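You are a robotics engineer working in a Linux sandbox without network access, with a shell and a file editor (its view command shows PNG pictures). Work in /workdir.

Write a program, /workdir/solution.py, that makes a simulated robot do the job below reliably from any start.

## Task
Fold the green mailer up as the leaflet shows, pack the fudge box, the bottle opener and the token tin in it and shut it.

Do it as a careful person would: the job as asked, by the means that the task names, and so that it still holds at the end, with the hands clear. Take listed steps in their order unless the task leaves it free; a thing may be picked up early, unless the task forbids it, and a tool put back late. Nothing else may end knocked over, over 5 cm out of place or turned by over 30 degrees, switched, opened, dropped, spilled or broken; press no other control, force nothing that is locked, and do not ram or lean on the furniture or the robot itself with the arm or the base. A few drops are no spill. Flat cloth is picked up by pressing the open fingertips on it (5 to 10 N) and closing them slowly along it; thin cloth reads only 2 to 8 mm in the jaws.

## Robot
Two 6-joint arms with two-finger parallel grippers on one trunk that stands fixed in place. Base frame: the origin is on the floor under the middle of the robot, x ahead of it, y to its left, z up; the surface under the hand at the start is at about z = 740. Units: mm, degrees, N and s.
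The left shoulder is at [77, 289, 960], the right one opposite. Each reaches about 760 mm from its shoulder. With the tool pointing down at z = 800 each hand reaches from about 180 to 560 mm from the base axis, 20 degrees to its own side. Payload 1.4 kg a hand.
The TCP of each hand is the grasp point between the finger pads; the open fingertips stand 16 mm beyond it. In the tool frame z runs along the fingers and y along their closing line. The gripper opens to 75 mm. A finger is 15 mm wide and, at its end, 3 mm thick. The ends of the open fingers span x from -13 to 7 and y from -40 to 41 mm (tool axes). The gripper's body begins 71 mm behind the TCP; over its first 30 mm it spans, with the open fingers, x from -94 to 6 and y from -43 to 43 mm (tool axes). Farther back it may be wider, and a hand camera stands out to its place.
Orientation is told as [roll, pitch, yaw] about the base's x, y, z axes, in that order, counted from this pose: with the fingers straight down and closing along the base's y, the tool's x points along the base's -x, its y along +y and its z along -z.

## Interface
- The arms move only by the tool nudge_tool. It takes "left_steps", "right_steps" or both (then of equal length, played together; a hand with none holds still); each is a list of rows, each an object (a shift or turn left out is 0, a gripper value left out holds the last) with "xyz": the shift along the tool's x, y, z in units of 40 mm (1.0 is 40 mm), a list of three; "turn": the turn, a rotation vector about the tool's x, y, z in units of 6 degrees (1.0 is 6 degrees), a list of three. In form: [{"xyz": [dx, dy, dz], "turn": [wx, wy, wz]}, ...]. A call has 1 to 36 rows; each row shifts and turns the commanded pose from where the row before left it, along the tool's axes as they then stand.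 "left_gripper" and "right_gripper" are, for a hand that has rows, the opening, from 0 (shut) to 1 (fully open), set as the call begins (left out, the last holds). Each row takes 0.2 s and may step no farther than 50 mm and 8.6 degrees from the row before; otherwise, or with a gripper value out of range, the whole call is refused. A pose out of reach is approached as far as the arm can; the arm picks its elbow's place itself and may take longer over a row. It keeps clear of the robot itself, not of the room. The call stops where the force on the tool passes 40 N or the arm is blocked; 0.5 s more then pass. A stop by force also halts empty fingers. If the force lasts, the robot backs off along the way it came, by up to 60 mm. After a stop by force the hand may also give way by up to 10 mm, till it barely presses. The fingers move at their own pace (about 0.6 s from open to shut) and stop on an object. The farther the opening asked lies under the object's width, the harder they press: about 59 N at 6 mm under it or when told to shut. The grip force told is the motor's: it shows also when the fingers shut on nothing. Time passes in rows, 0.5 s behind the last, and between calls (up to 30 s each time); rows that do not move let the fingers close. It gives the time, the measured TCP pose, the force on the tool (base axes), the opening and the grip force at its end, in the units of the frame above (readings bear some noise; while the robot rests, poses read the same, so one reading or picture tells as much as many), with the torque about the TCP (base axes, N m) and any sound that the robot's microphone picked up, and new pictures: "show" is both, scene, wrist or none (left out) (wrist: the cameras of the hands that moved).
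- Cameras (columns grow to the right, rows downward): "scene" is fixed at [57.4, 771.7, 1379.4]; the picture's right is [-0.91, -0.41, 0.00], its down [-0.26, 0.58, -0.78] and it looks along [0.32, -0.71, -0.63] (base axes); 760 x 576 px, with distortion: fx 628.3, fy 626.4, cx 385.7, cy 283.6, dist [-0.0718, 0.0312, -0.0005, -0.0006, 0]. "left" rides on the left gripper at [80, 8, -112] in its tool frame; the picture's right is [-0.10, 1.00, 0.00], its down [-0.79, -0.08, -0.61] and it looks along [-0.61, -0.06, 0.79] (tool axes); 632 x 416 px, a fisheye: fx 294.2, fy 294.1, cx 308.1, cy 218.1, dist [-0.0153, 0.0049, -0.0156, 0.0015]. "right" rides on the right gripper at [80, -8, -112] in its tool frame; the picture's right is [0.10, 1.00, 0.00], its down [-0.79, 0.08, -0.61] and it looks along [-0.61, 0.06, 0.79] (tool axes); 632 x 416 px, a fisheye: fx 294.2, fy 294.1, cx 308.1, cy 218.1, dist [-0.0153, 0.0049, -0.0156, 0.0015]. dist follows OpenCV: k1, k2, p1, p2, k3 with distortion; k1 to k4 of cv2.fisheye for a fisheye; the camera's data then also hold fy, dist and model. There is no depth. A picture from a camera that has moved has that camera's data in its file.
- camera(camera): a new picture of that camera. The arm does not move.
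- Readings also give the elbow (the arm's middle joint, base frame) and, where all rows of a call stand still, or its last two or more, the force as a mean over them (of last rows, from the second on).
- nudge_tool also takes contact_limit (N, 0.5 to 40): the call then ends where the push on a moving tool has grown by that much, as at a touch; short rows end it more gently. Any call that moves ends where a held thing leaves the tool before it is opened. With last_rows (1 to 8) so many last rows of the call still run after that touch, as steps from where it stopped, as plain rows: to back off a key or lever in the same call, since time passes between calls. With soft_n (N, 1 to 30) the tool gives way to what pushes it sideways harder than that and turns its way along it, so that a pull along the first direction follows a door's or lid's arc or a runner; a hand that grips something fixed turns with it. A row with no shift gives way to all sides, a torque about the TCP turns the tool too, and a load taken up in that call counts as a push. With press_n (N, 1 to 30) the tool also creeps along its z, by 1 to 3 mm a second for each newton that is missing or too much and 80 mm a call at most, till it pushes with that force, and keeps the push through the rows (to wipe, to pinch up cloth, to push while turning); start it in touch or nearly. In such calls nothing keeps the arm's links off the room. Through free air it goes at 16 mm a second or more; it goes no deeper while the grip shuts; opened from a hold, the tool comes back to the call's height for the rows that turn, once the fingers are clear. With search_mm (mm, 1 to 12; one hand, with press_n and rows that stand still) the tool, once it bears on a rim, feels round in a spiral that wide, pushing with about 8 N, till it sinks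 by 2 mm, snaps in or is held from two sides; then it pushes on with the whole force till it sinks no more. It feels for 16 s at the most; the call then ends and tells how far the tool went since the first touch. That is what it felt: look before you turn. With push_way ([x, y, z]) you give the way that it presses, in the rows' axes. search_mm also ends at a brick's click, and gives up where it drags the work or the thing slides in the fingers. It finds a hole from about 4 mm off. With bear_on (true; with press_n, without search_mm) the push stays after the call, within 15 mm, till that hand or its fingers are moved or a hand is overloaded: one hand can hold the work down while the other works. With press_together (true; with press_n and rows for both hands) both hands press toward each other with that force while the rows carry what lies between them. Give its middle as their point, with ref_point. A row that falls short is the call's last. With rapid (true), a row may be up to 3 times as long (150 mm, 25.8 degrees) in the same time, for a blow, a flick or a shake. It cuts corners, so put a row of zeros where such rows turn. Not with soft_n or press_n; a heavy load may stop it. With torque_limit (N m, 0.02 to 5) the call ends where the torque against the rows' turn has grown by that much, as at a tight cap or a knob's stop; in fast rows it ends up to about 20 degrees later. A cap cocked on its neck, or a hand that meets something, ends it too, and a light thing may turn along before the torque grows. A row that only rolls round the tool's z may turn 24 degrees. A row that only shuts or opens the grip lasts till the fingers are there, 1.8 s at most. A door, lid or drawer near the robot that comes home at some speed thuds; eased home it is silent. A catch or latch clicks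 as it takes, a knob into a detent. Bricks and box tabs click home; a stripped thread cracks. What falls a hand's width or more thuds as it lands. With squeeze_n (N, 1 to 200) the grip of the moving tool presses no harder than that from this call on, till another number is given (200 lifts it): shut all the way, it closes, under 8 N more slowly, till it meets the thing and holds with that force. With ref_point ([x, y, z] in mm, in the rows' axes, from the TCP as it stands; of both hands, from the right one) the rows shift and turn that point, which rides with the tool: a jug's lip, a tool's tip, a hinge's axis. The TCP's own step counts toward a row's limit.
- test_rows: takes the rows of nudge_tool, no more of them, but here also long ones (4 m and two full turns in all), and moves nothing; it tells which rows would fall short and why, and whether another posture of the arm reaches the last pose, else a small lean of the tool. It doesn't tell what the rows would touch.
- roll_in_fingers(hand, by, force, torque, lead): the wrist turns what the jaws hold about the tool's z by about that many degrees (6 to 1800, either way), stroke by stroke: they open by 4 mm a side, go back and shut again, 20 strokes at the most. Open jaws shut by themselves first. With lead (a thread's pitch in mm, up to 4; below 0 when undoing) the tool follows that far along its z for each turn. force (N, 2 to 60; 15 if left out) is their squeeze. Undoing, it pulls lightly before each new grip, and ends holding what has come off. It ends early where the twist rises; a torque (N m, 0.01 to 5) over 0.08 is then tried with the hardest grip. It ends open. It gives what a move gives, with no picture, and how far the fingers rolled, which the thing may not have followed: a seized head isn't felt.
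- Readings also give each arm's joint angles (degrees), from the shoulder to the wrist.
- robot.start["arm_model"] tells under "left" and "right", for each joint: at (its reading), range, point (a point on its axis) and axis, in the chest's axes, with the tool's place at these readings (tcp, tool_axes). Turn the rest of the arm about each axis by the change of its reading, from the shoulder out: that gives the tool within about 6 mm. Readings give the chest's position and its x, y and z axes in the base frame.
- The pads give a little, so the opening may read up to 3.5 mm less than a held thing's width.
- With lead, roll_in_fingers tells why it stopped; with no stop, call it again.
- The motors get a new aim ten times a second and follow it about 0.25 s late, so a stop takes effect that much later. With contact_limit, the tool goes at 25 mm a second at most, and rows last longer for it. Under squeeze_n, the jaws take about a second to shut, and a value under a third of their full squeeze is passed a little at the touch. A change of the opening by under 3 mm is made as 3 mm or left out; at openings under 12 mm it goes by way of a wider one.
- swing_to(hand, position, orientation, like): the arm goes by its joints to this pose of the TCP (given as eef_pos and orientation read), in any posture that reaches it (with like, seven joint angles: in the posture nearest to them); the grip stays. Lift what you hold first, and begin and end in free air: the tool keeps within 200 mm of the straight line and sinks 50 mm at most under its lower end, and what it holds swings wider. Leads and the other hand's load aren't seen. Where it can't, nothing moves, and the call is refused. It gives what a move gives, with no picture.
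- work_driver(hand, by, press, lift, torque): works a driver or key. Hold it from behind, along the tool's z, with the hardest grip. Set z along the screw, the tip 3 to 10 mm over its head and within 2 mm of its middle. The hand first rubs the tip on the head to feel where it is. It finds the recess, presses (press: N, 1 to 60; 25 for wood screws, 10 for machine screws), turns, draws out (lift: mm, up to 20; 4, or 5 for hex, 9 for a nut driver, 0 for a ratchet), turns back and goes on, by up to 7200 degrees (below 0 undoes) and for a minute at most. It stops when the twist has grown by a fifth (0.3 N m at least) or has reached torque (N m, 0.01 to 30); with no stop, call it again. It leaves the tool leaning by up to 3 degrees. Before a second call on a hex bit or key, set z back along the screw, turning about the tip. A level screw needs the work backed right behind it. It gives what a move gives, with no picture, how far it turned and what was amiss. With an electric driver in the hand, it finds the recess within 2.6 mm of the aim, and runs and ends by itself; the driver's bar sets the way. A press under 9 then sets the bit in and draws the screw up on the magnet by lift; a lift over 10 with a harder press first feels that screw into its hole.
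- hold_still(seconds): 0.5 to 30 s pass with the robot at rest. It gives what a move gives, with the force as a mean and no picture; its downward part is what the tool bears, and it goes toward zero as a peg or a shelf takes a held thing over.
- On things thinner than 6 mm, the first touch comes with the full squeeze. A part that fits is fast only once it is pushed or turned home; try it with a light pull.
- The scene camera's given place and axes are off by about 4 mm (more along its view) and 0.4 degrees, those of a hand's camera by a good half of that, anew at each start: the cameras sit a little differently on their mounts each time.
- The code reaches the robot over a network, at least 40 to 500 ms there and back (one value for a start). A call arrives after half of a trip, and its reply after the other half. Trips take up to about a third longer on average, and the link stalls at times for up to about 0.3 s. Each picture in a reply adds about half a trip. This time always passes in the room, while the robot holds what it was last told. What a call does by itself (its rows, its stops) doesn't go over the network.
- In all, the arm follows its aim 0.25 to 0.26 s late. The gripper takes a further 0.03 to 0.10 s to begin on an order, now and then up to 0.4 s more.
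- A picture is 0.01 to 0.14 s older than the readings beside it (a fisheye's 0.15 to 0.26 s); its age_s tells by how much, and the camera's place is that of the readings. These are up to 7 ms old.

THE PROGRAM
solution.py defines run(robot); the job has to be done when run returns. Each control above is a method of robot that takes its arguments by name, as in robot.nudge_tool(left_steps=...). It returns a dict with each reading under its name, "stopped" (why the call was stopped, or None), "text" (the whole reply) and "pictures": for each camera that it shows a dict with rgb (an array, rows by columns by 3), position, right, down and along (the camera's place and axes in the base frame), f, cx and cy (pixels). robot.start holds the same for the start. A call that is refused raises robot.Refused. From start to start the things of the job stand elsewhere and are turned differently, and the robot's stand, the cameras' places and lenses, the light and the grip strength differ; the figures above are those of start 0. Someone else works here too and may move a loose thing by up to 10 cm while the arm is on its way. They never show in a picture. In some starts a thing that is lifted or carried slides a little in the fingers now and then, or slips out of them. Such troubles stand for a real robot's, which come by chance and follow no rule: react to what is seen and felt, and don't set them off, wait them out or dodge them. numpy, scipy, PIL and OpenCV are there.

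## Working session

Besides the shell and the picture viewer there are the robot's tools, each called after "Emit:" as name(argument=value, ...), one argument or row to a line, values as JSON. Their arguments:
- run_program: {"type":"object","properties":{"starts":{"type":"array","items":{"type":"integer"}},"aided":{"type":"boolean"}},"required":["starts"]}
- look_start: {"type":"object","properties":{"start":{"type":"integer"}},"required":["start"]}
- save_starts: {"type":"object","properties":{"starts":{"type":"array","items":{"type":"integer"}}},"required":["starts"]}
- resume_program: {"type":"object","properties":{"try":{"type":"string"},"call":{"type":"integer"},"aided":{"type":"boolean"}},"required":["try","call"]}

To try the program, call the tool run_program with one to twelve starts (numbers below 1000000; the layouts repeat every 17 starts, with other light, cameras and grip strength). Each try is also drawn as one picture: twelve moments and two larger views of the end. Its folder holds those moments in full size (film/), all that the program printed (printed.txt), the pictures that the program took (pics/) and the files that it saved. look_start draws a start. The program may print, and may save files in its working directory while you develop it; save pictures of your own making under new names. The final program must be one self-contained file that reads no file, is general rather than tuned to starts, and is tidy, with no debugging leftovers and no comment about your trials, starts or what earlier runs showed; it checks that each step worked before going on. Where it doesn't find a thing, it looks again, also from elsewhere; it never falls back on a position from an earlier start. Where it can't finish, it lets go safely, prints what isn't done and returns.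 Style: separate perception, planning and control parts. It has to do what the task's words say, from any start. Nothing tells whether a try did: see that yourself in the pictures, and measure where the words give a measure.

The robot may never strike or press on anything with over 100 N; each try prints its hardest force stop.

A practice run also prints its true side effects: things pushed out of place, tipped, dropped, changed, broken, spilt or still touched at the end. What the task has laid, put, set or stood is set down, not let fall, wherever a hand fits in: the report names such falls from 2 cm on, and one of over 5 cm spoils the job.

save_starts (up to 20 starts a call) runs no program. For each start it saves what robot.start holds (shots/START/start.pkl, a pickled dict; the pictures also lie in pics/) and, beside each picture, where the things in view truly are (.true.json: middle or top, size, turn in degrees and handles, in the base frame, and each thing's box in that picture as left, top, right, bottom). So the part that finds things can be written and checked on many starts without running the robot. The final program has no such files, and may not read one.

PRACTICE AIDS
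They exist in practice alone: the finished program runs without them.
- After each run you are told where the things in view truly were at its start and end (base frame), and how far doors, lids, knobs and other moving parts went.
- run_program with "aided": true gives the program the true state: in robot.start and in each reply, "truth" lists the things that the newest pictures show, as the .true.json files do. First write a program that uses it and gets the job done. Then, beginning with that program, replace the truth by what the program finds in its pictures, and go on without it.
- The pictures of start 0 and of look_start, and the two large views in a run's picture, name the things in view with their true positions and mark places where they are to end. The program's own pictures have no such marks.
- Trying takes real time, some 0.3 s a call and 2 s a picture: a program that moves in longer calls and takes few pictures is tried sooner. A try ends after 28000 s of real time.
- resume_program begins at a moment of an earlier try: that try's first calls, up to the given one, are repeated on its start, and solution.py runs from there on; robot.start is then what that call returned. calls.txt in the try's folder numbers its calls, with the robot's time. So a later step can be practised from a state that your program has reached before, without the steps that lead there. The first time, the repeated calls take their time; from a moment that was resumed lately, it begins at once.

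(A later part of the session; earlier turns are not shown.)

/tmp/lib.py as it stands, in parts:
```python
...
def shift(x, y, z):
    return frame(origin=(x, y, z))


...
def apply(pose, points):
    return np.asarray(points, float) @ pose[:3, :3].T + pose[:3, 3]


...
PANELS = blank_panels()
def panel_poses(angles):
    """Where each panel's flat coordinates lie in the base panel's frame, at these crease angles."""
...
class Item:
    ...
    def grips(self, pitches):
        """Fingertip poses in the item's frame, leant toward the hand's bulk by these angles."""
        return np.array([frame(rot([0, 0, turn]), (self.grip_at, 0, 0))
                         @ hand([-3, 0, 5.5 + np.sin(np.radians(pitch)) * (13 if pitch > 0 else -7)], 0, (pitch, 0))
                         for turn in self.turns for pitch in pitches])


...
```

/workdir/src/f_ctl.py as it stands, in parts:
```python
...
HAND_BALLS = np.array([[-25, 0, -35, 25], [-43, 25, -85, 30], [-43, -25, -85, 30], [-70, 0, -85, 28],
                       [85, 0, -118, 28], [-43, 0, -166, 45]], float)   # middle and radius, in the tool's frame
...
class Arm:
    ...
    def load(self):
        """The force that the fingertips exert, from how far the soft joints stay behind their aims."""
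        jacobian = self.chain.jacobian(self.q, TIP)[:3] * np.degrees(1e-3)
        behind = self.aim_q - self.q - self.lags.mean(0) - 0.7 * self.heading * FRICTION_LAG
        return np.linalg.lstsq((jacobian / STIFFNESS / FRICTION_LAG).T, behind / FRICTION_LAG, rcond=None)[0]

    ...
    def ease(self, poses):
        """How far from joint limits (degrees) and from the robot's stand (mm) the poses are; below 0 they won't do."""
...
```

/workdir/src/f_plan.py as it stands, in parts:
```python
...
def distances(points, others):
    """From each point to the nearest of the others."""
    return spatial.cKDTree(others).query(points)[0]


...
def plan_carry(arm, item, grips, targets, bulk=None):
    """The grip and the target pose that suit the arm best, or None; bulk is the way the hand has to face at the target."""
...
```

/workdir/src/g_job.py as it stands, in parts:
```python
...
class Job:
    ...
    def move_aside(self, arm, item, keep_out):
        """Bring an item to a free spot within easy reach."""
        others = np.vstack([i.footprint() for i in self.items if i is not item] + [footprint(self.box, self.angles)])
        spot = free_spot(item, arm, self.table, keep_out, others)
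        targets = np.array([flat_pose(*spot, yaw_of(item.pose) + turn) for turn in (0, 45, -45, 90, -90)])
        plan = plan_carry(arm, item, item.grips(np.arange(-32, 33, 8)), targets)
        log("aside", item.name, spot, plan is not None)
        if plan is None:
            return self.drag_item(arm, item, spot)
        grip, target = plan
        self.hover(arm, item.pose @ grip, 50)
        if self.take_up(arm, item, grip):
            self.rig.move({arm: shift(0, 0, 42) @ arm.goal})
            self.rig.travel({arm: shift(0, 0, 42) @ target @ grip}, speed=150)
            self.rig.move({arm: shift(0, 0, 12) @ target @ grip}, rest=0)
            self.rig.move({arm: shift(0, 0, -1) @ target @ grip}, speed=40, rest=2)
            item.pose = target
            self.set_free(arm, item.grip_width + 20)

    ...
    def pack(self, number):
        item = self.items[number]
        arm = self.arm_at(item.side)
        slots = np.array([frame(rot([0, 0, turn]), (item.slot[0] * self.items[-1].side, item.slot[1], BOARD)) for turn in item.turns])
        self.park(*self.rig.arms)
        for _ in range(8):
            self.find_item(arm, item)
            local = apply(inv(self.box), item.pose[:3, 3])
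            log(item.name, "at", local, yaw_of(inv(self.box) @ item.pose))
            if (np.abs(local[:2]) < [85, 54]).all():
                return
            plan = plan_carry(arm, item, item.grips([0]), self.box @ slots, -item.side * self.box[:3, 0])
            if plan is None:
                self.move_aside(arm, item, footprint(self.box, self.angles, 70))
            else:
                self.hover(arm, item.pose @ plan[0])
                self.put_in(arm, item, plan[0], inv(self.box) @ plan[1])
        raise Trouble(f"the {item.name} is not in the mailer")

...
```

```bash
cd /workdir && cat src/f_ctl.py src/f_plan.py src/d_things.py
```

```text
# ======================================================================
# Control: the arms, commanded in true room coordinates
# ======================================================================

TIP = np.array([0.0, 0, 16])   # the shut fingertips in the tool's frame
HAND_BALLS = np.array([[-25, 0, -35, 25], [-43, 25, -85, 30], [-43, -25, -85, 30], [-70, 0, -85, 28],
                       [85, 0, -118, 28], [-43, 0, -166, 45]], float)   # middle and radius, in the tool's frame
STAND = np.array([[0, 0, 835], [163, 440, 20]])                         # middle and half size


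class Trouble(Exception):
    """A step did not work."""


class Arm:
    def __init__(self, name, start):
        self.name = name
        self.chain = Chain(start["arm_model"][name], np.array(start["chest position"]))
        self.errors = ERROR_MEAN.copy()
        self.sightings = []
        self.heading = np.zeros(6)
        self.push = np.zeros(6)
        self.lags = np.array([-FRICTION_LAG, FRICTION_LAG])
        self.run_up = np.zeros(6)
        self.take(start)
        self.aim, self.aim_q, self.goal_q = self.reading, self.q, self.q
        self.mount = self.nominal_mount = inv(self.reading) @ View(start["pictures"][name]).pose

    def take(self, reply):
        turn = Rotation.from_euler("xyz", reply[self.name + "_orientation"], degrees=True).as_matrix()
        self.reading = frame(turn @ DOWN, reply[self.name + "_eef_pos"])
        self.q = self.chain.solve(self.reading, np.array(reply[self.name + "_joint angles"])[JOINTS])[0]
        self.force = np.array(reply.get(self.name + "_mean force", reply[self.name + "_wrist_force"]))
        self.width = reply[self.name + "_gripper_width"]

    @property
    def link_q(self):
        """The links' angles: the motors' angles less the play in the gears."""
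        return self.q - BACKLASH * np.clip((self.aim_q - self.q) / FRICTION_LAG, -1, 1)

    @property
    def pose(self):
        """Where the fingertips truly are."""
        return self.chain.true_pose(self.link_q, self.errors) @ shift(*TIP)

    @property
    def goal(self):
        """Where the fingertips were last sent."""
        return self.chain.true_pose(self.goal_q, self.errors) @ shift(*TIP)

    @property
    def camera(self):
        return self.chain.true_pose(self.link_q, self.errors) @ self.mount

    @property
    def load(self):
        """The force that the fingertips exert, from how far the soft joints stay behind their aims."""
        jacobian = self.chain.jacobian(self.q, TIP)[:3] * np.degrees(1e-3)
        behind = self.aim_q - self.q - self.lags.mean(0) - 0.7 * self.heading * FRICTION_LAG
        return np.linalg.lstsq((jacobian / STIFFNESS / FRICTION_LAG).T, behind / FRICTION_LAG, rcond=None)[0]

    def easy_lean(self, points, more=0):
        """The lean toward the shoulder that brings points on the table well within reach."""
        home = self.chain.points[0, :2] - np.asarray(points)[..., :2]
        return unit(home) * (more + np.maximum(0, np.linalg.norm(home, axis=-1, keepdims=True) - 440) * 0.23)

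    def bearing(self, point):
        """The direction from the shoulder to a point."""
        x, y = np.asarray(point)[:2] - self.chain.points[0, :2]
        return np.degrees(np.arctan2(y, x))

    def posture(self, poses):
        """Joint angles for fingertip poses, found from the arm's middle posture, and by how much each is missed."""
        return self.chain.solve(poses @ shift(*-TIP), MIDDLE_POSTURE, self.errors)

    def ease(self, poses):
        """How far from joint limits (degrees) and from the robot's stand (mm) the poses are; below 0 they won't do."""
        q, miss = self.posture(poses)
        limits = np.minimum(q - self.chain.limits[:, 0], self.chain.limits[:, 1] - q).min(-1)
        tool = self.chain.read_pose(q)
        balls = (tool[..., None, :3, :3] @ HAND_BALLS[:, :3, None])[..., 0] + tool[..., None, :3, 3]
        stand = (np.linalg.norm(np.maximum(0, np.abs(balls - STAND[0]) - STAND[1]), axis=-1) - HAND_BALLS[:, 3]).min(-1)
        return np.minimum(limits - 5, stand - 30) - 10 * (miss > 1) * miss

    def joints_for(self, poses):
        return self.chain.solve(poses @ shift(*-TIP), self.goal_q, self.errors)

    def plan(self, poses, forces):
        """Joint aims that follow the poses in spite of friction, and push with the forces."""
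        q, miss = self.joints_for(poses)
        if miss.max() > 4:
            raise Trouble(f"the {self.name} hand cannot reach {np.round(poses[miss.argmax(), :3, 3])}")
        jacobian = self.chain.jacobian(q, TIP) * np.repeat([np.degrees(1e-3), 1], 3)[:, None]
        push = (jacobian[:, :forces.shape[1]] * forces[..., None]).sum(1) / STIFFNESS
        aims = []
        for row, extra in zip(q, push):
            moved = row - self.goal_q
            self.heading = np.clip(self.heading + moved / 0.15, -1, 1)
            self.run_up = np.where(moved * self.run_up >= 0, self.run_up + moved, moved)
            aims.append(row + self.lead(self.heading) + extra)
            self.goal_q, self.push = row, extra
        return np.array(aims)

    def lead(self, heading):
        """How far the aim has to run ahead of joints that move this way."""
        return self.lags.mean(0) + heading * ((self.lags[1] - self.lags[0]) / 2 + BACKLASH)

    def learn_lags(self):
        """After a free move, note how far each joint that ran a good way stayed behind its aim."""
        for way, sign in enumerate((-1, 1)):
            lag = sign * np.clip(sign * (self.aim_q - self.q), 0.3 * FRICTION_LAG, 1.7 * FRICTION_LAG)
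            self.lags[way] += np.where(sign * self.run_up > 3, 0.25 * (lag - self.lags[way]), 0)

    def correction(self):
        """A joint aim that takes each joint the rest of the way to its goal."""
        miss = self.goal_q - self.link_q
        lag = self.aim_q - self.q
        far = np.abs(miss) > 0.15
        onward = lag * np.sign(miss) > 0.6 * FRICTION_LAG
        aim = np.where(onward, self.aim_q + 0.8 * miss, self.goal_q + self.lead(0.8 * np.sign(miss)))
        self.heading = np.where(far, np.sign(miss), self.heading)
        return np.where(far, aim, self.aim_q)

    def calibrate(self, blanks):
        """Fit the error model to the sightings: (link angles, blank number, camera in the blank's frame)."""
        q = np.array([s[0] for s in self.sightings])
        seen = np.array([blanks[s[1]] @ s[2] for s in self.sightings]) @ inv(self.mount)

        def misfit(errors):
            miss = gap(seen, self.chain.true_pose(q, errors)) / [.7, .7, .7, .15, .15, .15]
            return np.concatenate([miss.ravel(), (errors - ERROR_MEAN) / ERROR_SPREAD])

        fit = optimize.least_squares(misfit, self.errors, x_scale=ERROR_SPREAD)
        self.errors = fit.x
        return np.abs(fit.fun[:6 * len(q)]).max()


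class Rig:
    """Both arms."""

    def __init__(self, robot):
        self.robot = robot
        self.left, self.right = Arm("left", robot.start), Arm("right", robot.start)
        self.arms = [self.left, self.right]
        self.reply = robot.start

    def take(self, reply):
        self.reply = reply
        for arm in self.arms:
            arm.take(reply)

    def send(self, aims, grips=None, **options):
        """Play joint aims, {arm: rows}; returns False if the robot stopped or fell short."""
        count = max(len(a) for a in aims.values())
        tracks = {arm: np.vstack([arm.aim_q, a] + [a[-1:]] * (count - len(a))) for arm, a in aims.items()}
        strides = np.array([gap(p[1:], p[:-1]) for p in (arm.chain.read_pose(t) for arm, t in tracks.items())])
        parts = np.maximum(np.linalg.norm(strides[..., :3], axis=-1) / 45, np.linalg.norm(strides[..., 3:], axis=-1) / 8)
        times = np.concatenate([i + np.arange(1, n + 1) / n for i, n in enumerate(parts.max(0).astype(int) + 1)])
        for first in range(0, len(times), 36):
            call = dict(options)
            for arm, track in tracks.items():
                q = np.array([np.interp(times[first:first + 36], np.arange(count + 1), joint) for joint in track.T]).T
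                poses = arm.chain.read_pose(q)
                steps = inv(np.concatenate([[arm.aim], poses[:-1]])) @ poses
                call[arm.name + "_steps"] = [{"xyz": (s[:3, 3] / 40).tolist(), "turn": (unrot(s) / 6).tolist()}
                                             for s in steps]
                if grips and arm in grips:
                    call[arm.name + "_gripper"] = float(np.clip(grips[arm] / 75, 0, 1))
                arm.aim, arm.aim_q = poses[-1], q[-1]
            self.take(self.robot.nudge_tool(**call))
            if self.reply["stopped"] or "short" in self.reply["text"]:
                log("STOP", self.reply["stopped"], [l for l in self.reply["text"].split("\n") if "short" in l])
                for arm in tracks:
                    arm.aim, arm.aim_q, arm.goal_q = arm.reading, arm.q, arm.q
                return False
        return True

    def move(self, paths, speed=150, push=None, grips=None, wait=0, rest=1, **options):
        """Take the fingertips through poses, {arm: poses}, in step with each other. push: {arm: force or forces}."""
        ways = {arm: np.concatenate([[arm.goal], np.reshape(p, (-1, 4, 4))]) for arm, p in paths.items()}
        legs = np.array([gap(w[1:], w[:-1]) for w in ways.values()])
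        lengths = np.maximum(np.linalg.norm(legs[..., :3], axis=-1), 4 * np.linalg.norm(legs[..., 3:], axis=-1)).max(0)
        marks = np.concatenate([[0], np.cumsum(lengths + 1e-3)])
        count = int(marks[-1] / (0.2 * speed)) + 1
        at = np.interp(np.arange(1 - wait, count + 1) / count * marks[-1], marks, np.arange(len(marks)))
        leg = np.minimum(at.astype(int), len(lengths) - 1)
        aims = {}
        for (arm, way), steps in zip(ways.items(), legs):
            poses = nudged(way[leg], steps[leg] * (at - leg)[:, None])
            forces = (np.zeros((len(lengths), 1)) + (push or {}).get(arm, np.zeros(3)))[leg]
            rows = arm.plan(poses, forces)
            aims[arm] = np.vstack([rows] + [rows[-1:]] * rest)
        done = self.send(aims, grips, **options)
        if done and rest >= 2 and not push:
            for arm in aims:
                arm.learn_lags()
        return done

    def travel(self, goals, speed=220, rest=2, **options):
        """Straight through free air to poses, {arm: pose}, turning the hand the way that its joints allow."""
        paths = {}
        for arm, goal in goals.items():
            paths[arm] = arm.chain.true_pose(np.linspace(arm.goal_q, arm.posture(goal)[0], 7)[1:], arm.errors)
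            paths[arm][:, :3, 3] = np.linspace(arm.goal[:3, 3], goal[:3, 3], 7)[1:]
            paths[arm][-1] = goal
        return self.move(paths, speed, rest=rest, **options)

    def press(self, forces, first=0.08):
        """Lean on what the fingertips touch, building the forces up gently."""
        shares = [s for s in (0.08, 0.16, 0.3, 0.6, 1, 1) if s >= first]
        return self.send({arm: arm.plan(np.array([arm.goal] * len(shares)), np.outer(shares, force))
                          for arm, force in forces.items()})

    def settle(self, *arms, within=1.2, tries=3):
        """Bring free hands the last millimetres to their goals."""
        for _ in range(tries):
            off = [arm for arm in arms if np.linalg.norm(arm.pose[:3, 3] - arm.goal[:3, 3]) > within]
            if not off or not self.send({arm: np.array([arm.correction()] * 2) for arm in off}):
                break

    def grip(self, widths, **options):
        return self.send({arm: arm.aim_q[None] for arm in widths}, widths, **options)

    def look(self, arm=None):
        """A new picture from a hand's camera, placed by the error model, or from the scene camera."""
        name = arm.name if arm else "scene"
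        reply = self.robot.camera(camera=name)
        view = View(reply["pictures"][name])
        if arm:
            if arm.name + "_eef_pos" in reply:
                self.take(reply)
            view.pose = arm.camera
        self.seen = reply
        return view


def hand(point, yaw=0, lean=(0, 0)):
    """A fingertip pose: fingers down, the hand's bulk toward yaw, then the wrist leant over toward lean (x, y)."""
    return frame(rot(np.asarray(lean, float) @ [[0, 1, 0], [-1, 0, 0]]) @ rot([0, 0, yaw]) @ DOWN, point)


class Bench:
    """The mailer's frame; with side -1 it is mirrored, so that one plan serves both ends."""

    def __init__(self, box, side=1):
        self.frame = box @ np.diag([side, 1.0, 1, 1])
        self.flip = np.diag([1, side, 1.0, 1])

    def place(self, poses):
        return self.frame @ np.asarray(poses) @ self.flip

    def hand(self, points, yaw, lean=(0, 0)):
        return self.place(hand(points, yaw, lean))

    def vector(self, v):
        return np.asarray(v, float) @ self.frame[:3, :3].T

    def wrench(self, force, lever):
        force = self.vector(force)
        return np.concatenate([force, np.cross(self.vector(lever), force) / 1000])

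    def tip(self, arm):
        return apply(inv(self.frame), arm.pose[:3, 3])


# ======================================================================
# Planning
# ======================================================================

def distances(points, others):
    """From each point to the nearest of the others."""
    return spatial.cKDTree(others).query(points)[0]


def footprint(box, angles, margin=0):
    """Points on the table under the mailer, and up to a margin around it."""
    poses = panel_poses(angles)
    outlines = [apply(box @ poses[name], np.pad(panel[3], ((0, 0), (0, 1))))[:, :2] for name, panel in PANELS.items()]
    points = np.vstack([np.linspace(o, np.roll(o, 1, 0), 6).reshape(-1, 2) for o in outlines])
    return np.vstack([points, points + margin * unit(points - box[:2, 3])])


def free_spot(item, arm, table, keep_out, others):
    """The best place for an item: on the open table, handy for the arm, with a clear way to it."""
    home, here = arm.chain.points[0, :2], item.pose[:2, 3]
    spots = np.mgrid[290:541:12, -540:541:12].reshape(2, -1).T.astype(float)
    spots = spots[(spots[:, 1] * home[1] > 0) & (table.room(spots) > item.radius + 10)]
    if not len(spots):
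        raise Trouble("there is no free place on the table")
    way = distances(np.linspace(here, spots, 12)[1:], others).min(0)
    worth = (np.minimum(distances(spots, keep_out) - item.radius, 20)
             + np.minimum(distances(spots, others) - item.radius, 35) + 0.5 * np.minimum(way - item.radius, 5)
             - 0.5 * np.maximum(0, np.linalg.norm(spots - home, axis=1) - 420) - 0.3 * np.maximum(0, 330 - spots[:, 0])
             - 0.02 * np.linalg.norm(spots - here, axis=1))
    return spots[worth.argmax()]


def plan_carry(arm, item, grips, targets, bulk=None):
    """The grip and the target pose that suit the arm best, or None; bulk is the way the hand has to face at the target."""
    picks = item.pose @ grips
    at_pick = np.minimum(arm.ease(picks), arm.ease(shift(0, 0, 50) @ picks))
    places = targets[:, None] @ grips
    usable = np.broadcast_to(at_pick > 0, places.shape[:2]).copy()
    if bulk is not None:
        usable &= -places[..., :3, 0] @ bulk > 0.99
    if not usable.any():
        return None
    target, grip = np.nonzero(usable)
    ease = np.minimum(np.minimum(at_pick[grip], arm.ease(places[usable])), 25)
    best = (ease - 10 * np.linalg.norm(grips[grip, :2, 2], axis=1) - 0.1 * target).argmax()
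    return (grips[grip[best]], targets[target[best]]) if ease[best] > 0 else None


# ======================================================================
# The things to pack
# ======================================================================

class Item:
    """A flat thing; x runs along it. slot is its place in the box, tilt how it is leant going in."""
    height = 17

    def __init__(self, name, length, width, grip_width, grip_at, slot, tilt):
        self.name, self.length, self.width, self.grip_width = name, length, width, grip_width
        self.grip_at, self.slot, self.tilt = grip_at, slot, tilt
        self.turns = np.arange(0, 360, 20 if length == width else 180)
        self.pose = self.side = None

    @property
    def radius(self):
        return self.length / 2 + (self.length > self.width) * 5

    def footprint(self):
        along = np.linspace(-1, 1, 5) * (self.length - self.width) / 2
        ring = apply(flat_pose(0, 0, 0), rot(np.outer(np.arange(0, 360, 45), [0, 0, 1])) @ [self.width / 2, 0, 0]) * [1, 1, 0]
        return apply(self.pose, (ring + np.outer(along, [1, 0, 0])[:, None]).reshape(-1, 3))[:, :2]

    def grips(self, pitches):
        """Fingertip poses in the item's frame, leant toward the hand's bulk by these angles."""
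        return np.array([frame(rot([0, 0, turn]), (self.grip_at, 0, 0))
                         @ hand([-3, 0, 5.5 + np.sin(np.radians(pitch)) * (13 if pitch > 0 else -7)], 0, (pitch, 0))
                         for turn in self.turns for pitch in pitches])


def things_to_pack():
    return [Item("fudge box", 100, 48, 48, 0, (-28, 23), 15),
            Item("bottle opener", 114, 34, 26, -6, (-20, -22), 0),
            Item("token tin", 53, 53, 53, 0, (53, 21), 16)]
```

```bash
cd /workdir && sed -n 268,298p src/g_job.py; cat x/dev.py x/cal.py mk; cat src/a_geom.py src/c_cam.py src/d_mailer.py src/e_see.py
```

```text
            self.dwell(3)
            back = [pose(a) for a in (110, 80, 45)]
            self.sweep(worker, back + [shift(*bench.vector([55, -25 * way, 45])) @ back[-1]], 0, holder, stand, 130, 0)
            note("let go", worker, bench)
        self.lift(holder, by=110)
        self.locate()

    def raise_side(self, side):
        rig, worker, holder = self.rig, self.arm_at(side), self.arm_at(-side)
        outer, top, inner = (("outer", 1), ("top", 1), ("inner", 1))
        bench, far, lean = Bench(self.box, side), Bench(self.box, -side), (48, -8)
        hold = hand([35, -60, 44], 180, (8, 0))
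        rig.move({holder: [far.place(shift(0, 0, z) @ hold) for z in (70, 40, 0)],
                  worker: bench.hand([[255, -15, z] for z in (110, 60, 25)], 90, lean)}, grips={holder: 45, worker: 0}, rest=2)
        rig.grip({holder: 0})
        in_hand = inv(holder.pose) @ self.box
        rig.move({holder: far.place(turn_about([98, 0, 0], [0, 8, 0]) @ hold)}, push={holder: 1.0 * UP}, speed=60)
        note("tipped", holder, far)
        rig.move({worker: bench.hand([[245, -15, 9], [216, -15, 9]], 90, lean)}, speed=60)
        note("under", worker, bench)
        rig.move({holder: far.place(hold)}, speed=60)
        self.box = laid_flat(holder.pose @ in_hand)
        bench = Bench(self.box, side)
        rig.grip({holder: 30})
        log(self.box[:2, 3], yaw_of(self.box))
        note("down", holder, far)
        self.lift(holder, by=40)
        holder, stand = self.pin_base(side)
        tips = [on_panel(inner, {outer: 45 * t, top: 17 * t, inner: 15 * t}, [228.7, -15, -3.2])
                - 13 * unit([0.6, 0, 1]) for t in np.linspace(0.25, 1, 5)]
        self.sweep(worker, bench.hand(tips + [[125, -15, 75]], 90, lean), bench.vector([-1, 0, 0.5]), holder, stand, 70)
JOB=None
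def note(t,arm=None,bench=None):
    rig=JOB.rig;x=[]
    if arm:
        B=bench.frame[:3,:3].T
        x=[bench.tip(arm),'lag',B@gap(arm.goal,arm.pose)[:3],'load',B@arm.load,'w',arm.width,'F',[int(np.linalg.norm(a.force)) for a in rig.arms]]
    log(round(rig.reply['t'],1),t,*x,tru(rig.reply))
    if any(x['name']=='green mailer' and x['centre'][2]<700 for x in rig.reply.get('truth',[])): raise Trouble('fell')
_take=Rig.take
def _t(self,reply):
    _take(self,reply)
    for l in reply.get('text','').split('\n'):
        if l.strip() and not l.startswith(('t:','left','right','chest','truth','stops so','stopped in')) and not globals().get('DRY'): log('  TXT',reply.get('t'),l[:150])
    k=set(reply)-KEYS;KEYS.update(k)
KEYS=set()
Rig.take=_t
def need(n,a):
    if not globals().get('DRY') and (ang(JOB.rig,n) or 0)<a: raise Trouble(n+' too low')
def true_locate(self):
    if globals().get('DRY'): return
    self.rig.look();T=self.rig.seen['truth'];self.rig.reply=dict(self.rig.reply,truth=T)
    t=[t for t in T if t['name']=='green mailer']
    if t:self.box=flat_pose(*t[0]['centre'][:2],t[0]['yaw'])
    if t and t[0]['centre'][2]<700: raise Trouble('fell')
    note('located')
def true_item(self,arm,item):
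    if globals().get('DRY'): return
    self.rig.look()
    for t in self.rig.seen['truth']:
        if t['name']==item.name: item.pose=flat_pose(*t['centre'][:2],t['yaw']);log('true',t['centre'],t['yaw'],t['tilt'])
class DevTable:
    def room(s,p): return np.minimum(p[:,0]-325,540-np.abs(p[:,1]))
if AID: Job.locate=true_locate;Job.find_item=true_item
def state(job): return ({a.name:{n:v for n,v in a.__dict__.items() if n!='chain'} for a in job.rig.arms},{k:v for k,v in job.__dict__.items() if k!='rig'})
def run(robot):
    global JOB
    if FROM=='cal':
        rig,k=restore(robot,'/workdir/runs/005_start16/cal.pkl');job=Job(rig);job.box=k['M']
    elif FROM:
        S=pickle.load(open(FROM,'rb'));rig=Rig.__new__(Rig);rig.robot=robot;rig.reply=robot.start;rig.arms=S['arms'];job=Job(rig)
        for i,n in enumerate(('left','right')):
            a=Arm.__new__(Arm);a.__dict__=S['arms'][i];c=Chain.__new__(Chain);c.__dict__=a.chain;a.chain=c;setattr(rig,n,a)
        rig.arms=[rig.left,rig.right];job.__dict__.update(S['job'])
    else: job=Job(Rig(robot));rig=job.rig
    JOB=job
    job.items=things_to_pack();job.table=DevTable()
    for it,p in zip(job.items,job.__dict__.pop('item_poses',[flat_pose(599,433,173),flat_pose(699,-274,-14),flat_pose(587,-212,62)])): it.pose=p;it.side=LEFT if it.name[0]=='f' else RIGHT
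    if globals().get('DRY'): robot.sync(rig)
    def mark(n):
        pickle.dump(dict(arms=[dict(a.__dict__,chain=a.chain.__dict__) for a in rig.arms],job=dict({k:v for k,v in job.__dict__.items() if k not in('rig','items','table')},item_poses=[i.pose for i in job.items]),t=rig.reply['t']),open(n.replace(' ','_')+'.pkl','wb'))
        log('==',n,rig.reply['t'])
    S=[s if isinstance(s,str) else s for s in Job.STEPS];i=S.index(FIRST);j=S.index(LAST)
    try:
        for s in S[i:j+1]:
            mark(s);w=s.split();getattr(job,w[0])(*map(int,w[1:]))
        mark('end')
    except Trouble as e: log('TROUBLE',e);print('trouble',e)
def calibrate(rig,M):
    for arm,s in((rig.left,1),(rig.right,-1)):
        other=rig.right if s==1 else rig.left
        rig.move({other:hand([300,-s*380,960]),arm:hand([330,s*200,940],-20*s)},grips={arm:75})
        c=M[:3,3]
        tips=[]
        for dx,dy,z,yaw,lx,ly in[(20,30,160,-20,-20,10),(40,60,110,-50,-20,20),(-40,90,90,20,0,30),(60,-40,80,-70,-30,10),(0,-40,130,0,-35,-10),(-70,20,70,-100,-20,15),(50,110,70,40,-20,10),(20,0,90,-35,-30,-10)]:
            rig.move({arm:hand(c+[dx,s*dy,z],s*yaw,(lx,s*ly))},rest=3)
            v=rig.look(arm);cam=fit_camera_to_blank(v,inv(M)@v.pose)
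            t=finger_tips(v,arm.nominal_mount)
            if t is not None:
                tips.append(t);t=np.median(tips,0)
                d=optimize.least_squares(lambda d:np.r_[(v.project(FINGER_CORNERS,shift(*d)@arm.nominal_mount)[0]-t).ravel()/.6,d/2],np.zeros(3)).x
                arm.mount=shift(*d)@arm.nominal_mount
            if cam is None: log('nofit');continue
            e=gap(M@cam@inv(arm.mount),arm.pose@shift(*-TIP));tr=gap(arm.pose,arm.goal)
            arm.sightings.append((arm.link_q,0,cam));w=arm.calibrate([M])
            log(arm.name,'pred err',e,'track',tr,w,len(tips))
        log(arm.errors,arm.mount[:3,3]-arm.nominal_mount[:3,3])
def save(rig,name,**k):
    pickle.dump(({a.name:{n:v for n,v in a.__dict__.items() if n!='chain'} for a in rig.arms},{a.name:a.chain.__dict__ for a in rig.arms},k),open(name,'wb'))
def restore(robot,f):
    A,C,k=pickle.load(open(f,'rb'));rig=Rig.__new__(Rig);rig.robot=robot;rig.arms=[]
    for n in('left','right'):
        a=Arm.__new__(Arm);a.__dict__=A[n];a.chain=Chain.__new__(Chain);a.chain.__dict__=C[n];setattr(rig,n,a);rig.arms.append(a)
    rig.reply=robot.start
    for a in rig.arms:
        if not hasattr(a,'lags'): a.lags=np.array([-FRICTION_LAG,FRICTION_LAG]);a.run_up=np.zeros(6)
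    return rig,k

def probe(rig,arm,poses):
    q,m=arm.joints_for(np.array(poses));P=arm.chain.read_pose(q);st=inv(np.concatenate([[arm.aim],P[:-1]]))@P
    t=rig.robot.test_rows(**{arm.name+'_steps':[{"xyz":(s[:3,3]/40).tolist(),"turn":(unrot(s)/6).tolist()} for s in st]})['text']
    return t,m.max()
def arc(name,a,rho,along=0,off=0):
    _,c,w,_=PANELS[name];w=np.array([*w,0.]);u=np.array([abs(w[1]),abs(w[0]),0.]);z=np.array([0,0,1.]);a=np.radians(a)
    return np.array([*c,BOARD/2])+u*along+rho*(w*np.cos(a)+z*np.sin(a))+off*(w*np.sin(a)-z*np.cos(a))
def ang(rig,n):
    for t in rig.reply.get('truth',[]):
        if t['name']=='green mailer '+n: return t['now']
def snapshots(rig):
    """dev: pickle the rig after every reply, keyed by the robot's time"""
    f=open('snap.pkl','wb');take=Rig.take
    def t(self,reply):
        take(self,reply)
        pickle.dump((round(reply['t'],2),{a.name:{n:v for n,v in a.__dict__.items() if n!='chain'} for a in self.arms}),f);f.flush()
    Rig.take=t
def resume(robot,run):
    rig,k=restore(robot,'/workdir/runs/005_start16/cal.pkl')
    if run:
        f=open(f'/workdir/runs/{run}_start16/snap.pkl','rb');S=[]
        while 1:
            try:S.append(pickle.load(f))
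            except EOFError:break
        t,A=min(S,key=lambda s:abs(s[0]-robot.start['t']))
        for a in rig.arms:a.__dict__.update(A[a.name])
        log('resumed',t,robot.start['t'])
    snapshots(rig);return rig,k
def true_M(rig):
    t=[t for t in rig.reply['truth'] if t['name']=='green mailer'][0]
    return flat_pose(*t['centre'][:2],t['yaw'])
#!/usr/bin/env python3
"""./mk RUN[:mark] FIRST LAST [noaid]: RUN = run number, 'cal' or '-'"""
import sys,glob,os,pickle,subprocess
os.chdir('/workdir');run,first,last=sys.argv[1:4];aid='noaid' not in sys.argv;frm=None;start=16
if run=='cal': frm='cal';print('resume 005_start16 call 35')
elif run[0]=='-': start=int(run[1:] or 16)
else:
    run,_,m=run.partition(':');d=glob.glob(f'/workdir/runs/{int(run):03d}_*')[0];start=int(d.split('start')[1])
    frm=f"{d}/{(m or first).replace(' ','_')}.pkl"
    if not os.path.exists(frm): frm=d+'/end.pkl'
    t=pickle.load(open(frm,'rb'))['t'];C=[l.split() for l in open(d+'/calls.txt') if l.split() and l.split()[0].isdigit()]
    c=min(C,key=lambda c:abs(float(c[1])-t));print('resume',os.path.basename(d),'call',c[0],'t',t,c[1],os.path.basename(frm))
src=''.join(open(f).read() for f in sorted(glob.glob('src/[a-y]_*.py')))
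open('/tmp/lib.py','w').write(src)
open('solution.py','w').write(src+open('x/dbg.py').read()+open('x/cal.py').read()+f'FROM={frm!r};FIRST={first!r};LAST={last!r};AID={aid}\n'+open('x/dev.py').read())
if 'nodry' not in sys.argv: print(subprocess.run(['python3','dry.py',str(start%17)],capture_output=True,text=True,stdin=subprocess.DEVNULL,).stdout[-4500:])
import numpy as np
import cv2
from scipy import ndimage, optimize, spatial
from scipy.spatial.transform import Rotation

# ======================================================================
# Geometry: poses are 4 x 4 matrices, lengths in mm, angles in degrees
# ======================================================================

DOWN = np.diag([-1.0, 1.0, -1.0])
TABLE_Z = 740.0


def rot(vector):
    """Rotation matrices from rotation vectors."""
    v = np.radians(np.asarray(vector, float))
    return Rotation.from_rotvec(v.reshape(-1, 3)).as_matrix().reshape(v.shape[:-1] + (3, 3))


def unrot(matrix):
    """Rotation vectors from rotation matrices."""
    m = np.asarray(matrix)[..., :3, :3]
    return np.degrees(Rotation.from_matrix(m.reshape(-1, 3, 3)).as_rotvec()).reshape(m.shape[:-2] + (3,))


def frame(rotation=np.eye(3), origin=(0, 0, 0)):
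    rotation, origin = np.asarray(rotation, float), np.asarray(origin, float)
    pose = np.zeros(np.broadcast_shapes(rotation.shape[:-2], origin.shape[:-1]) + (4, 4))
    pose[..., :3, :3], pose[..., :3, 3], pose[..., 3, 3] = rotation, origin, 1
    return pose


def shift(x, y, z):
    return frame(origin=(x, y, z))


def turn_about(point, vector):
    r = rot(vector)
    return frame(r, point - r @ np.asarray(point, float))


def flat_pose(x, y, yaw):
    """A frame that lies on the table."""
    return frame(rot([0, 0, yaw]), (x, y, TABLE_Z))


def yaw_of(pose):
    return np.degrees(np.arctan2(pose[1, 0], pose[0, 0]))


def laid_flat(pose):
    return flat_pose(pose[0, 3], pose[1, 3], yaw_of(pose))


def wrap(angle, period=360):
    return (angle + period / 2) % period - period / 2


def apply(pose, points):
    return np.asarray(points, float) @ pose[:3, :3].T + pose[:3, 3]


def unit(v):
    v = np.asarray(v, float)
    return v / (np.linalg.norm(v, axis=-1, keepdims=True) + 1e-12)


def gap(a, b):
    """Shift and turn that lead from pose b to pose a."""
    turn = unrot(a[..., :3, :3] @ np.swapaxes(b[..., :3, :3], -1, -2))
    return np.concatenate([a[..., :3, 3] - b[..., :3, 3], turn], -1)


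def nudged(pose, step):
    return frame(rot(step[..., 3:]) @ pose[..., :3, :3], pose[..., :3, 3] + step[..., :3])


def blend(a, b, share):
    return nudged(a, np.multiply.outer(share, gap(b, a)))


inv = np.linalg.inv


# ======================================================================
# Perception: cameras
# ======================================================================

class View:
    """A picture with its lens; pose is the camera's frame (right, down, along)."""

    def __init__(self, picture):
        self.rgb = np.asarray(picture["rgb"], np.float32)
        self.focal = np.array([picture["f"], picture.get("fy", picture["f"])])
        self.centre = np.array([picture["cx"], picture["cy"]])
        self.dist = np.array(picture.get("dist", np.zeros(5)), float)
        self.fisheye = picture.get("model") == "fisheye"
        axes = Rotation.from_matrix(np.array([picture[k] for k in ("right", "down", "along")]).T).as_matrix()
        self.pose = frame(axes, picture["position"])

    def pixels(self, local):
        """Pixels of points given in the camera's frame, and which of them are in the picture."""
        x, y, z = np.moveaxis(local, -1, 0)
        k = self.dist
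        if self.fisheye:
            r = np.hypot(x, y) + 1e-9
            a = np.arctan2(r, z)
            s = a * (1 + a**2 * (k[0] + a**2 * (k[1] + a**2 * (k[2] + a**2 * k[3])))) / r
            u, v, seen = x * s, y * s, a < 1.08
        else:
            x, y = x / np.maximum(z, 1), y / np.maximum(z, 1)
            r2 = np.minimum(x * x + y * y, 4)
            s = 1 + r2 * (k[0] + r2 * (k[1] + r2 * k[4]))
            u = x * s + 2 * k[2] * x * y + k[3] * (r2 + 2 * x * x)
            v = y * s + k[2] * (r2 + 2 * y * y) + 2 * k[3] * x * y
            seen = (z > 1) & (r2 < 1.6)
        uv = np.stack([u, v], -1) * self.focal + self.centre
        size = np.array(self.rgb.shape[1::-1])
        return uv, seen & np.all((uv > 2) & (uv < size - 3), -1)

    def project(self, points, pose=None):
        pose = self.pose if pose is None else pose
        return self.pixels((np.asarray(points, float) - pose[:3, 3]) @ pose[:3, :3])

    def sample(self, uv, image=None):
        uv = uv.astype(np.float32)
        return cv2.remap(self.rgb if image is None else image, uv[..., 0], uv[..., 1], cv2.INTER_LINEAR)


FINGER_CORNERS = np.array([[6.5, -39, 15], [6.5, 39, 15]])


def finger_tips(view, mount):
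    """Pixels of the two open fingertips, near where the camera's nominal mount puts them; None if unclear."""
    found = []
    for side in (-1, 1):
        tip, inside = view.project([FINGER_CORNERS[(side + 1) // 2], [-6, side * 39, -14]], mount)[0]
        corner = np.round(tip).astype(int) - 30
        patch = cv2.GaussianBlur(view.rgb[corner[1]:corner[1] + 90, corner[0]:corner[0] + 60], (0, 0), 0.6)
        u, v = np.round(inside).astype(int) - corner
        finger = np.median(patch[v - 3:v + 4, u - 3:u + 4].reshape(-1, 3), 0)
        around = patch[12:18, 18:42].reshape(-1, 3)
        contrast = np.median(around, 0) - finger
        share = (patch - finger) @ contrast / (contrast @ contrast + 1e-6)
        if np.linalg.norm(contrast) < 20 or share[12:18, 18:42].std() > 0.15:
            return None
        labels = ndimage.label(ndimage.binary_opening(share < 0.5, np.ones((2, 2))))[0]
        rows, cols = np.nonzero((labels == labels[v, u]) & (labels > 0))
        if not len(rows):
            return None
        near = rows < rows.min() + 4
        seen = corner + [cols[near].mean(), rows[near].mean() - 2]
        if np.linalg.norm(seen - tip) > 14:
            return None
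        found.append(seen)
    return np.array(found)


# ======================================================================
# The mailer: panels as cut from the flat blank. x runs along the long walls, y toward the lid.
# ======================================================================

BOARD = 2.6
LEFT, RIGHT = -1, 1


def mirrored(half):
    return half + [(-x, y) for x, y in half[::-1]]


def blank_panels():
    """name: (parent, a point of the crease, the flat direction away from the crease, outline)."""
    notch = [(10, -121.8), (7, -114.8), (0.1, -111.8)]
    panels = {
        "base": (None, None, None, mirrored([(98.4, -59), (98.4, 59)])),
        "front": ("base", (0, -59), (0, -1), mirrored(notch[::-1] + [(95, -121.8), (95, -59)])),
        "back": ("base", (0, 59), (0, 1), mirrored([(95, 59), (95, 122)])),
        "lid": ("back", (0, 122), (0, 1), mirrored([(87, 122), (87, 236.7)])),
        "tuck": ("lid", (0, 236.7), (0, 1), mirrored([(82.5, 236.7), (82.2, 274.6), (77, 286.9), (65.1, 294.4)])),
    }
    ear = [(95, 62), (145, 62), (149.5, 66), (149.5, 104.1), (124.4, 118), (95, 119.9)]
    wing = [(87, 124.7), (99.9, 127.3), (112.5, 135.5), (126.3, 150.2), (140.8, 172.9), (140.8, 211.8), (87, 230.8)]
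    for s in (LEFT, RIGHT):
        for name, parent, crease, outline in (
                ("front ear", "front", 95, [(x, -y) for x, y in ear]),
                ("back ear", "back", 95, ear),
                ("outer", "base", 98.4, [(98.4, -60.5), (161.3, -60.5), (161.3, 60.5), (98.4, 60.5)]),
                ("top", ("outer", s), 161.3, [(161.3, -56.6), (168.1, -56.3), (168.1, 56.3), (161.3, 56.6)]),
                ("inner", ("top", s), 168.1, [(168.1, -56.3), (228.7, -53.4), (228.7, 53.4), (168.1, 56.3)]),
                ("wing", "lid", 87, wing)):
            panels[name, s] = (parent, (s * crease, 0), (s, 0), [(s * x, y) for x, y in outline])
    return panels


PANELS = blank_panels()


def panel_poses(angles):
    """Where each panel's flat coordinates lie in the base panel's frame, at these crease angles."""
    poses = {}
    for name, (parent, crease, away, _) in PANELS.items():
        if parent is None:
            poses[name] = np.eye(4)
        else:
            axis = np.array([away[1], -away[0], 0.0])
            poses[name] = poses[parent] @ turn_about(np.array([*crease, BOARD / 2]), axis * angles.get(name, 0))
    return poses


def on_panel(name, angles, point):
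    """Where a point of a panel, given in flat coordinates, lies at these crease angles."""
    return apply(panel_poses(angles)[name], point)


def on_blank(points):
    """Which flat points lie on the card."""
    shapes = [np.array(p[3], np.float32) for p in PANELS.values()]
    return np.array([any(cv2.pointPolygonTest(s, (float(x), float(y)), False) >= 0 for s in shapes) for x, y in points])


def blank_rim(step=4.0):
    """Points along the flat blank's outer rim, with their outward normals."""
    points, normals = [], []
    for *_, outline in PANELS.values():
        corners = np.array(outline, float)
        sense = np.sign(cv2.contourArea(corners.astype(np.float32), True))
        for a, b in zip(corners, np.roll(corners, -1, 0)):
            length = np.linalg.norm(b - a)
            if length > 11:
                along = np.linspace(3, length - 3, max(2, int(length / step)))
                points += list(a + np.outer(along, (b - a) / length))
                normals += [sense * np.array([b[1] - a[1], a[0] - b[0]]) / length] * len(along)
    points, normals = np.array(points), np.array(normals)
    tab = (np.abs(points[:, 0]) > 225) & (np.abs(np.abs(points[:, 1]) - 31) < 13)
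    keep = ~on_blank(points + 5 * normals) & ~tab
    return (np.column_stack([points[keep], np.full(keep.sum(), BOARD)]),
            np.column_stack([normals[keep], np.zeros(keep.sum())]))


RIM, RIM_NORMALS = blank_rim()


# ======================================================================
# Perception: the flat blank
# ======================================================================

def rim_edges(view, camera, reach):
    """Where green gives way to the table near each rim point; camera is in the blank's frame."""
    uv, seen = view.project(RIM, camera)
    tangent = unit(view.project(RIM + np.cross(RIM_NORMALS, [0, 0, 1]), camera)[0] - uv)
    normal = tangent[:, ::-1] * [1, -1]
    normal *= np.sign(((view.project(RIM + RIM_NORMALS, camera)[0] - uv) * normal).sum(1))[:, None]
    steps = np.arange(-reach - 4, reach + 4.1, 0.5)
    colour = view.sample(uv[:, None] + steps[:, None] * normal[:, None], cv2.GaussianBlur(view.rgb, (0, 0), 0.7))
    green, red = colour[..., 1] - colour[..., 0], colour[..., 0]
    drop = green[:, 6:-10] - green[:, 10:-6]
    i, k = np.arange(len(RIM)), np.clip(drop.argmax(1), 1, drop.shape[1] - 2)
    a, b, c = drop[i, k - 1], drop[i, k], drop[i, k + 1]
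    offset = steps[k + 8] + 0.5 * np.clip(0.5 * (a - c) / (a - 2 * b + c - 1e-6), -1, 1)
    seen &= (green[i, k + 2] > 5) & (green[i, k + 15] < -18) & (red[i, k + 15] > 1.3 * red[i, k + 2])
    return uv + offset[:, None] * normal, normal, seen


def fit_camera_to_blank(view, camera, reaches=(35, 25, 12, 6, 3, 3)):
    """The camera's pose in the flat blank's frame, from a guess of it; None if too little of the rim fits."""
    step = np.zeros(6)
    for reach in reaches:
        edges, normal, seen = rim_edges(view, nudged(camera, step), reach)
        if seen.sum() < 30:
            return None

        def misfit(s):
            across = ((view.project(RIM[seen], nudged(camera, s))[0] - edges[seen]) * normal[seen]).sum(1)
            return np.concatenate([across, s[:3] / 40, s[3:] / 10])

        fit = optimize.least_squares(misfit, step, loss="cauchy", f_scale=reach / 5, x_scale=[1, 1, 1, .3, .3, .3])
        step = fit.x
    return nudged(camera, step) if (np.abs(fit.fun[:-6]) < 0.7).sum() >= 100 else None
```

```bash
cd /workdir && python3 - <<'E'
import re
p='src/f_ctl.py';s=open(p).read()
s=s.replace('''    def ease(self, poses):
        """How far from joint limits (degrees) and from the robot's stand (mm) the poses are; below 0 they won't do."""''','''    def ease(self, poses, obstacles):
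        """How far from joint limits (degrees), the stand and obstacles (mm) the poses are; below 0 they won't do."""''')
s=s.replace('''        return np.minimum(limits - 5, stand - 30) - 10 * (miss > 1) * miss''','''        room = (distances(balls, obstacles) - HAND_BALLS[:, 3]).min(-1)
        return np.minimum.reduce([limits - 5, stand - 30, room - 12]) - 10 * (miss > 1) * miss''')
open(p,'w').write(s)
p='src/f_plan.py';s=open(p).read()
s=s.replace('''def footprint(box, angles, margin=0):
    """Points on the table under the mailer, and up to a margin around it."""
    poses = panel_poses(angles)
    outlines = [apply(box @ poses[name], np.pad(panel[3], ((0, 0), (0, 1))))[:, :2] for name, panel in PANELS.items()]
    points = np.vstack([np.linspace(o, np.roll(o, 1, 0), 6).reshape(-1, 2) for o in outlines])
    return''','''def panel_edges(box, angles):
    """Points along the edges of the mailer's panels."""
    poses = panel_poses(angles)
    outlines = [apply(box @ poses[name], np.pad(panel[3], ((0, 0), (0, 1)))) for name, panel in PANELS.items()]
    return np.vstack([np.linspace(o, np.roll(o, 1, 0), 6).reshape(-1, 3) for o in outlines])


def footprint(box, angles, margin=0):
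    """Points on the table under the mailer, and up to a margin around it."""
    points = panel_edges(box, angles)[:, :2]
    return''')
s=s.replace("def plan_carry(arm, item, grips, targets, bulk=None):","def plan_carry(arm, item, grips, targets, obstacles, bulk=None):")
s=s.replace("np.minimum(arm.ease(picks), arm.ease(shift(0, 0, 50) @ picks))","np.minimum(arm.ease(picks, obstacles), arm.ease(shift(0, 0, 50) @ picks, obstacles))")
s=s.replace("arm.ease(places[usable])), 25)","arm.ease(places[usable], obstacles if bulk is None else [[0, 0, 0]])), 25)")
open(p,'w').write(s)
p='src/g_job.py';s=open(p).read()
s=s.replace("item.grips(np.arange(-32, 33, 8)), targets)","item.grips(np.arange(-32, 33, 8)), targets, panel_edges(self.box, self.angles))")
s=s.replace("self.box @ slots, -item.side * self.box[:3, 0])","self.box @ slots, panel_edges(self.box, self.angles), -item.side * self.box[:3, 0])")
open(p,'w').write(s)
E
python3 - <<'E'
import pickle
S=pickle.load(open('/workdir/runs/038_start16/end.pkl','rb'));print(S['job'])
E
./mk 38:fold_wings "pack 0" shut_lid; grep -i "aside\|at \[" /tmp/dry/log.txt | head -20
```

```text
{'box': array([[ 6.97564737e-02,  9.97564050e-01,  0.00000000e+00,
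         2.15000000e+02],
       [-9.97564050e-01,  6.97564737e-02, -0.00000000e+00,
        -1.60000000e+01],
       [-0.00000000e+00,  0.00000000e+00,  1.00000000e+00,
         7.40000000e+02],
       [ 0.00000000e+00,  0.00000000e+00,  0.00000000e+00,
         1.00000000e+00]]), 'angles': {'back': 87.5, 'lid': 45, 'tuck': 21, 'front': 87.5, ('wing', 1): 90, ('wing', -1): 90}, 'edge': 325, 'held': array([[-9.61225732e-01, -2.55779035e-02,  2.74573966e-01,
         3.72028731e+02],
       [ 3.70233040e-02,  9.74704581e-01,  2.20409288e-01,
        -4.94077572e+01],
       [-2.73266110e-01,  2.22028714e-01, -9.35964146e-01,
         7.42000000e+02],
       [ 0.00000000e+00,  0.00000000e+00,  0.00000000e+00,
         1.00000000e+00]])}
resume 038_start16 call 256 t 532.0 532.0 fold_wings.pkl
dry ok 121 calls 240 s
put_in:move({arm: box @ above}, grips={arm: arm.width + => left lid:finger=9
crease_lid:move({arm: [shift(*bench.vector([30, 0, 25])) @  => right tuck:finger=7
crease_lid:move({arm: pose(*stage)}, push={arm: -max(0, sta => right tuck:finger=0
fold_wings:grip({arm: 0 for arm in benches}) => left ('wing', -1):finger=10
go:move({arm: [hold(arm, *stage) for stage in stage => left lid:finger=3 tuck:finger=3 ('wing', -1):finger=7 | right lid:finger=6 tuck:finger=6 ('wing', 1):finger=9 | left lid:finger=1 
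fold_wings:move({arm: arm.goal @ shift(0, 0, -30) for arm i => left tuck:finger=0 | right tuck:finger=2
tuck_in:move({stop: [shift(*bench.vector([x, 12, 0])) @  => right lid:finger=9 ('wing', 1):finger=10
tuck_in:move({stop: stand, worker: pose(45, 0)}, speed=5 => right lid:finger=0
tuck_in:steer({worker: [pose(*stage[:2]) for stage in st => right lid:finger=0 | left tuck:body=10 | left tuck:body=4 | left tuck:body=0
tuck_in:move({worker: [shift(*bench.vector(v)) @ worker. => right lid:finger=0 ('wing', 1):finger=10
shut_lid:move({worker: bench.hand([0, -35, z], *grip)}, p => left lid:finger=5 tuck:finger=5 | left lid:finger=0 tuck:finger=0
shut_lid:lift(worker, by=100) => left lid:finger=0 tuck:finger=0

fudge box at [-440.5, 194.3, 0.0] -96.0
aside fudge box [470.0, 384.0] True
fudge box at [-389.2, 66.2, 0.0] -96.0
fudge box at [-28.0, 23.0, 2.6] 180.0
bottle opener at [264.7, 306.7, 0.0] 77.0
aside bottle opener [470.0, -384.0] False
bottle opener at [379.1, 83.5, 0.0] 77.0
bottle opener at [-20.0, -22.0, 2.6] 180.0
token tin at [204.7, 193.6, 0.0] 153.0
aside token tin [470.0, -348.0] True
token tin at [342.7, 79.0, 0.0] 153.0
token tin at [53.0, 21.0, 2.6] 160.0
```

Emit:
resume_program(
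  try="038_start16",
  call=256,
  aided=true,
)

```text
start 16: the program ran to its end; ended at 811 s after 149 calls; force stops 0; side effects: invite box on the floor; picture: runs/041_start16/film.png
truly, at the start (base frame, mm): green mailer middle [448.0, 8.0, 741.0], turned -94.0 degrees; fudge box middle [599.0, 433.0, 748.0], turned 173.0 degrees; green mailer inside top [452.0, 7.0, 743.0], turned -94.0 degrees; bottle opener middle [699.0, -274.0, 748.0], turned -14.0 degrees; token tin middle [587.0, -212.0, 748.0], turned 62.0 degrees; green mailer left front ear middle [367.0, 134.0, 741.0], turned to -0.0 degrees (shut 90.0, open 0.0); green mailer front wall middle [358.0, 13.0, 741.0], turned to -0.0 degrees (shut 90.0, open 0.0); green mailer left outer wall middle [456.0, 137.0, 741.0], turned to -0.0 degrees (shut 90.0, open 0.0); green mailer left wall top middle [459.0, 172.0, 741.0], turned to 0.0 degrees (shut 90.0, open 0.0); green mailer right front ear middle [351.0, -108.0, 741.0], turned to -0.0 degrees (shut 90.0, open 0.0); green mailer left inner wall middle [461.0, 206.0, 741.0], turned to 0.0 degrees (shut 90.0, open 0.0); green mailer left back ear middle [545.0, 123.0, 741.0], turned to 0.0 degrees (shut 90.0, open 0.0); green mailer right outer wall middle [440.0, -122.0, 741.0], turned to -0.0 degrees (shut 90.0, open 0.0); green mailer back wall middle [538.0, 2.0, 741.0], turned to -0.0 degrees (shut 90.0, open 0.0); green mailer right wall top middle [437.0, -157.0, 741.0], turned to 0.0 degrees (shut 90.0, open 0.0); green mailer right inner wall middle [435.0, -191.0, 741.0], turned to 0.0 degrees (shut 90.0, open 0.0)
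truly, at the end (base frame, mm): green mailer middle [359.0, -84.0, 1.0], turned -95.0 degrees; fudge box middle [357.0, -69.0, 27.0], turned -4.0 degrees; green mailer inside top [363.0, -84.0, 3.0], turned -95.0 degrees
truly, parts that move: green mailer left front ear turns from 90 (shut) to 0 (open) degrees: -0 at the start, -0 to -0 on the way, -0 at the end; green mailer front wall turns from 90 (shut) to 0 (open) degrees: -0 at the start, -0 to 89.5 on the way, 89.5 at the end; green mailer left outer wall turns from 90 (shut) to 0 (open) degrees: -0 at the start, -0 to 89.6 on the way, 89.6 at the end; green mailer left wall top turns from 90 (shut) to 0 (open) degrees: 0 at the start, 0 to 95 on the way, 93.7 at the end; green mailer right front ear turns from 90 (shut) to 0 (open) degrees: -0 at the start, -0 to 89.5 on the way, 89.5 at the end; green mailer left inner wall turns from 90 (shut) to 0 (open) degrees: 0 at the start, 0 to 88.1 on the way, 85.7 at the end; green mailer left back ear turns from 90 (shut) to 0 (open) degrees: 0 at the start, 0 to 89.5 on the way, 89.5 at the end; green mailer right outer wall turns from 90 (shut) to 0 (open) degrees: -0 at the start, -0 to 89.6 on the way, 89.6 at the end
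trouble fell
```

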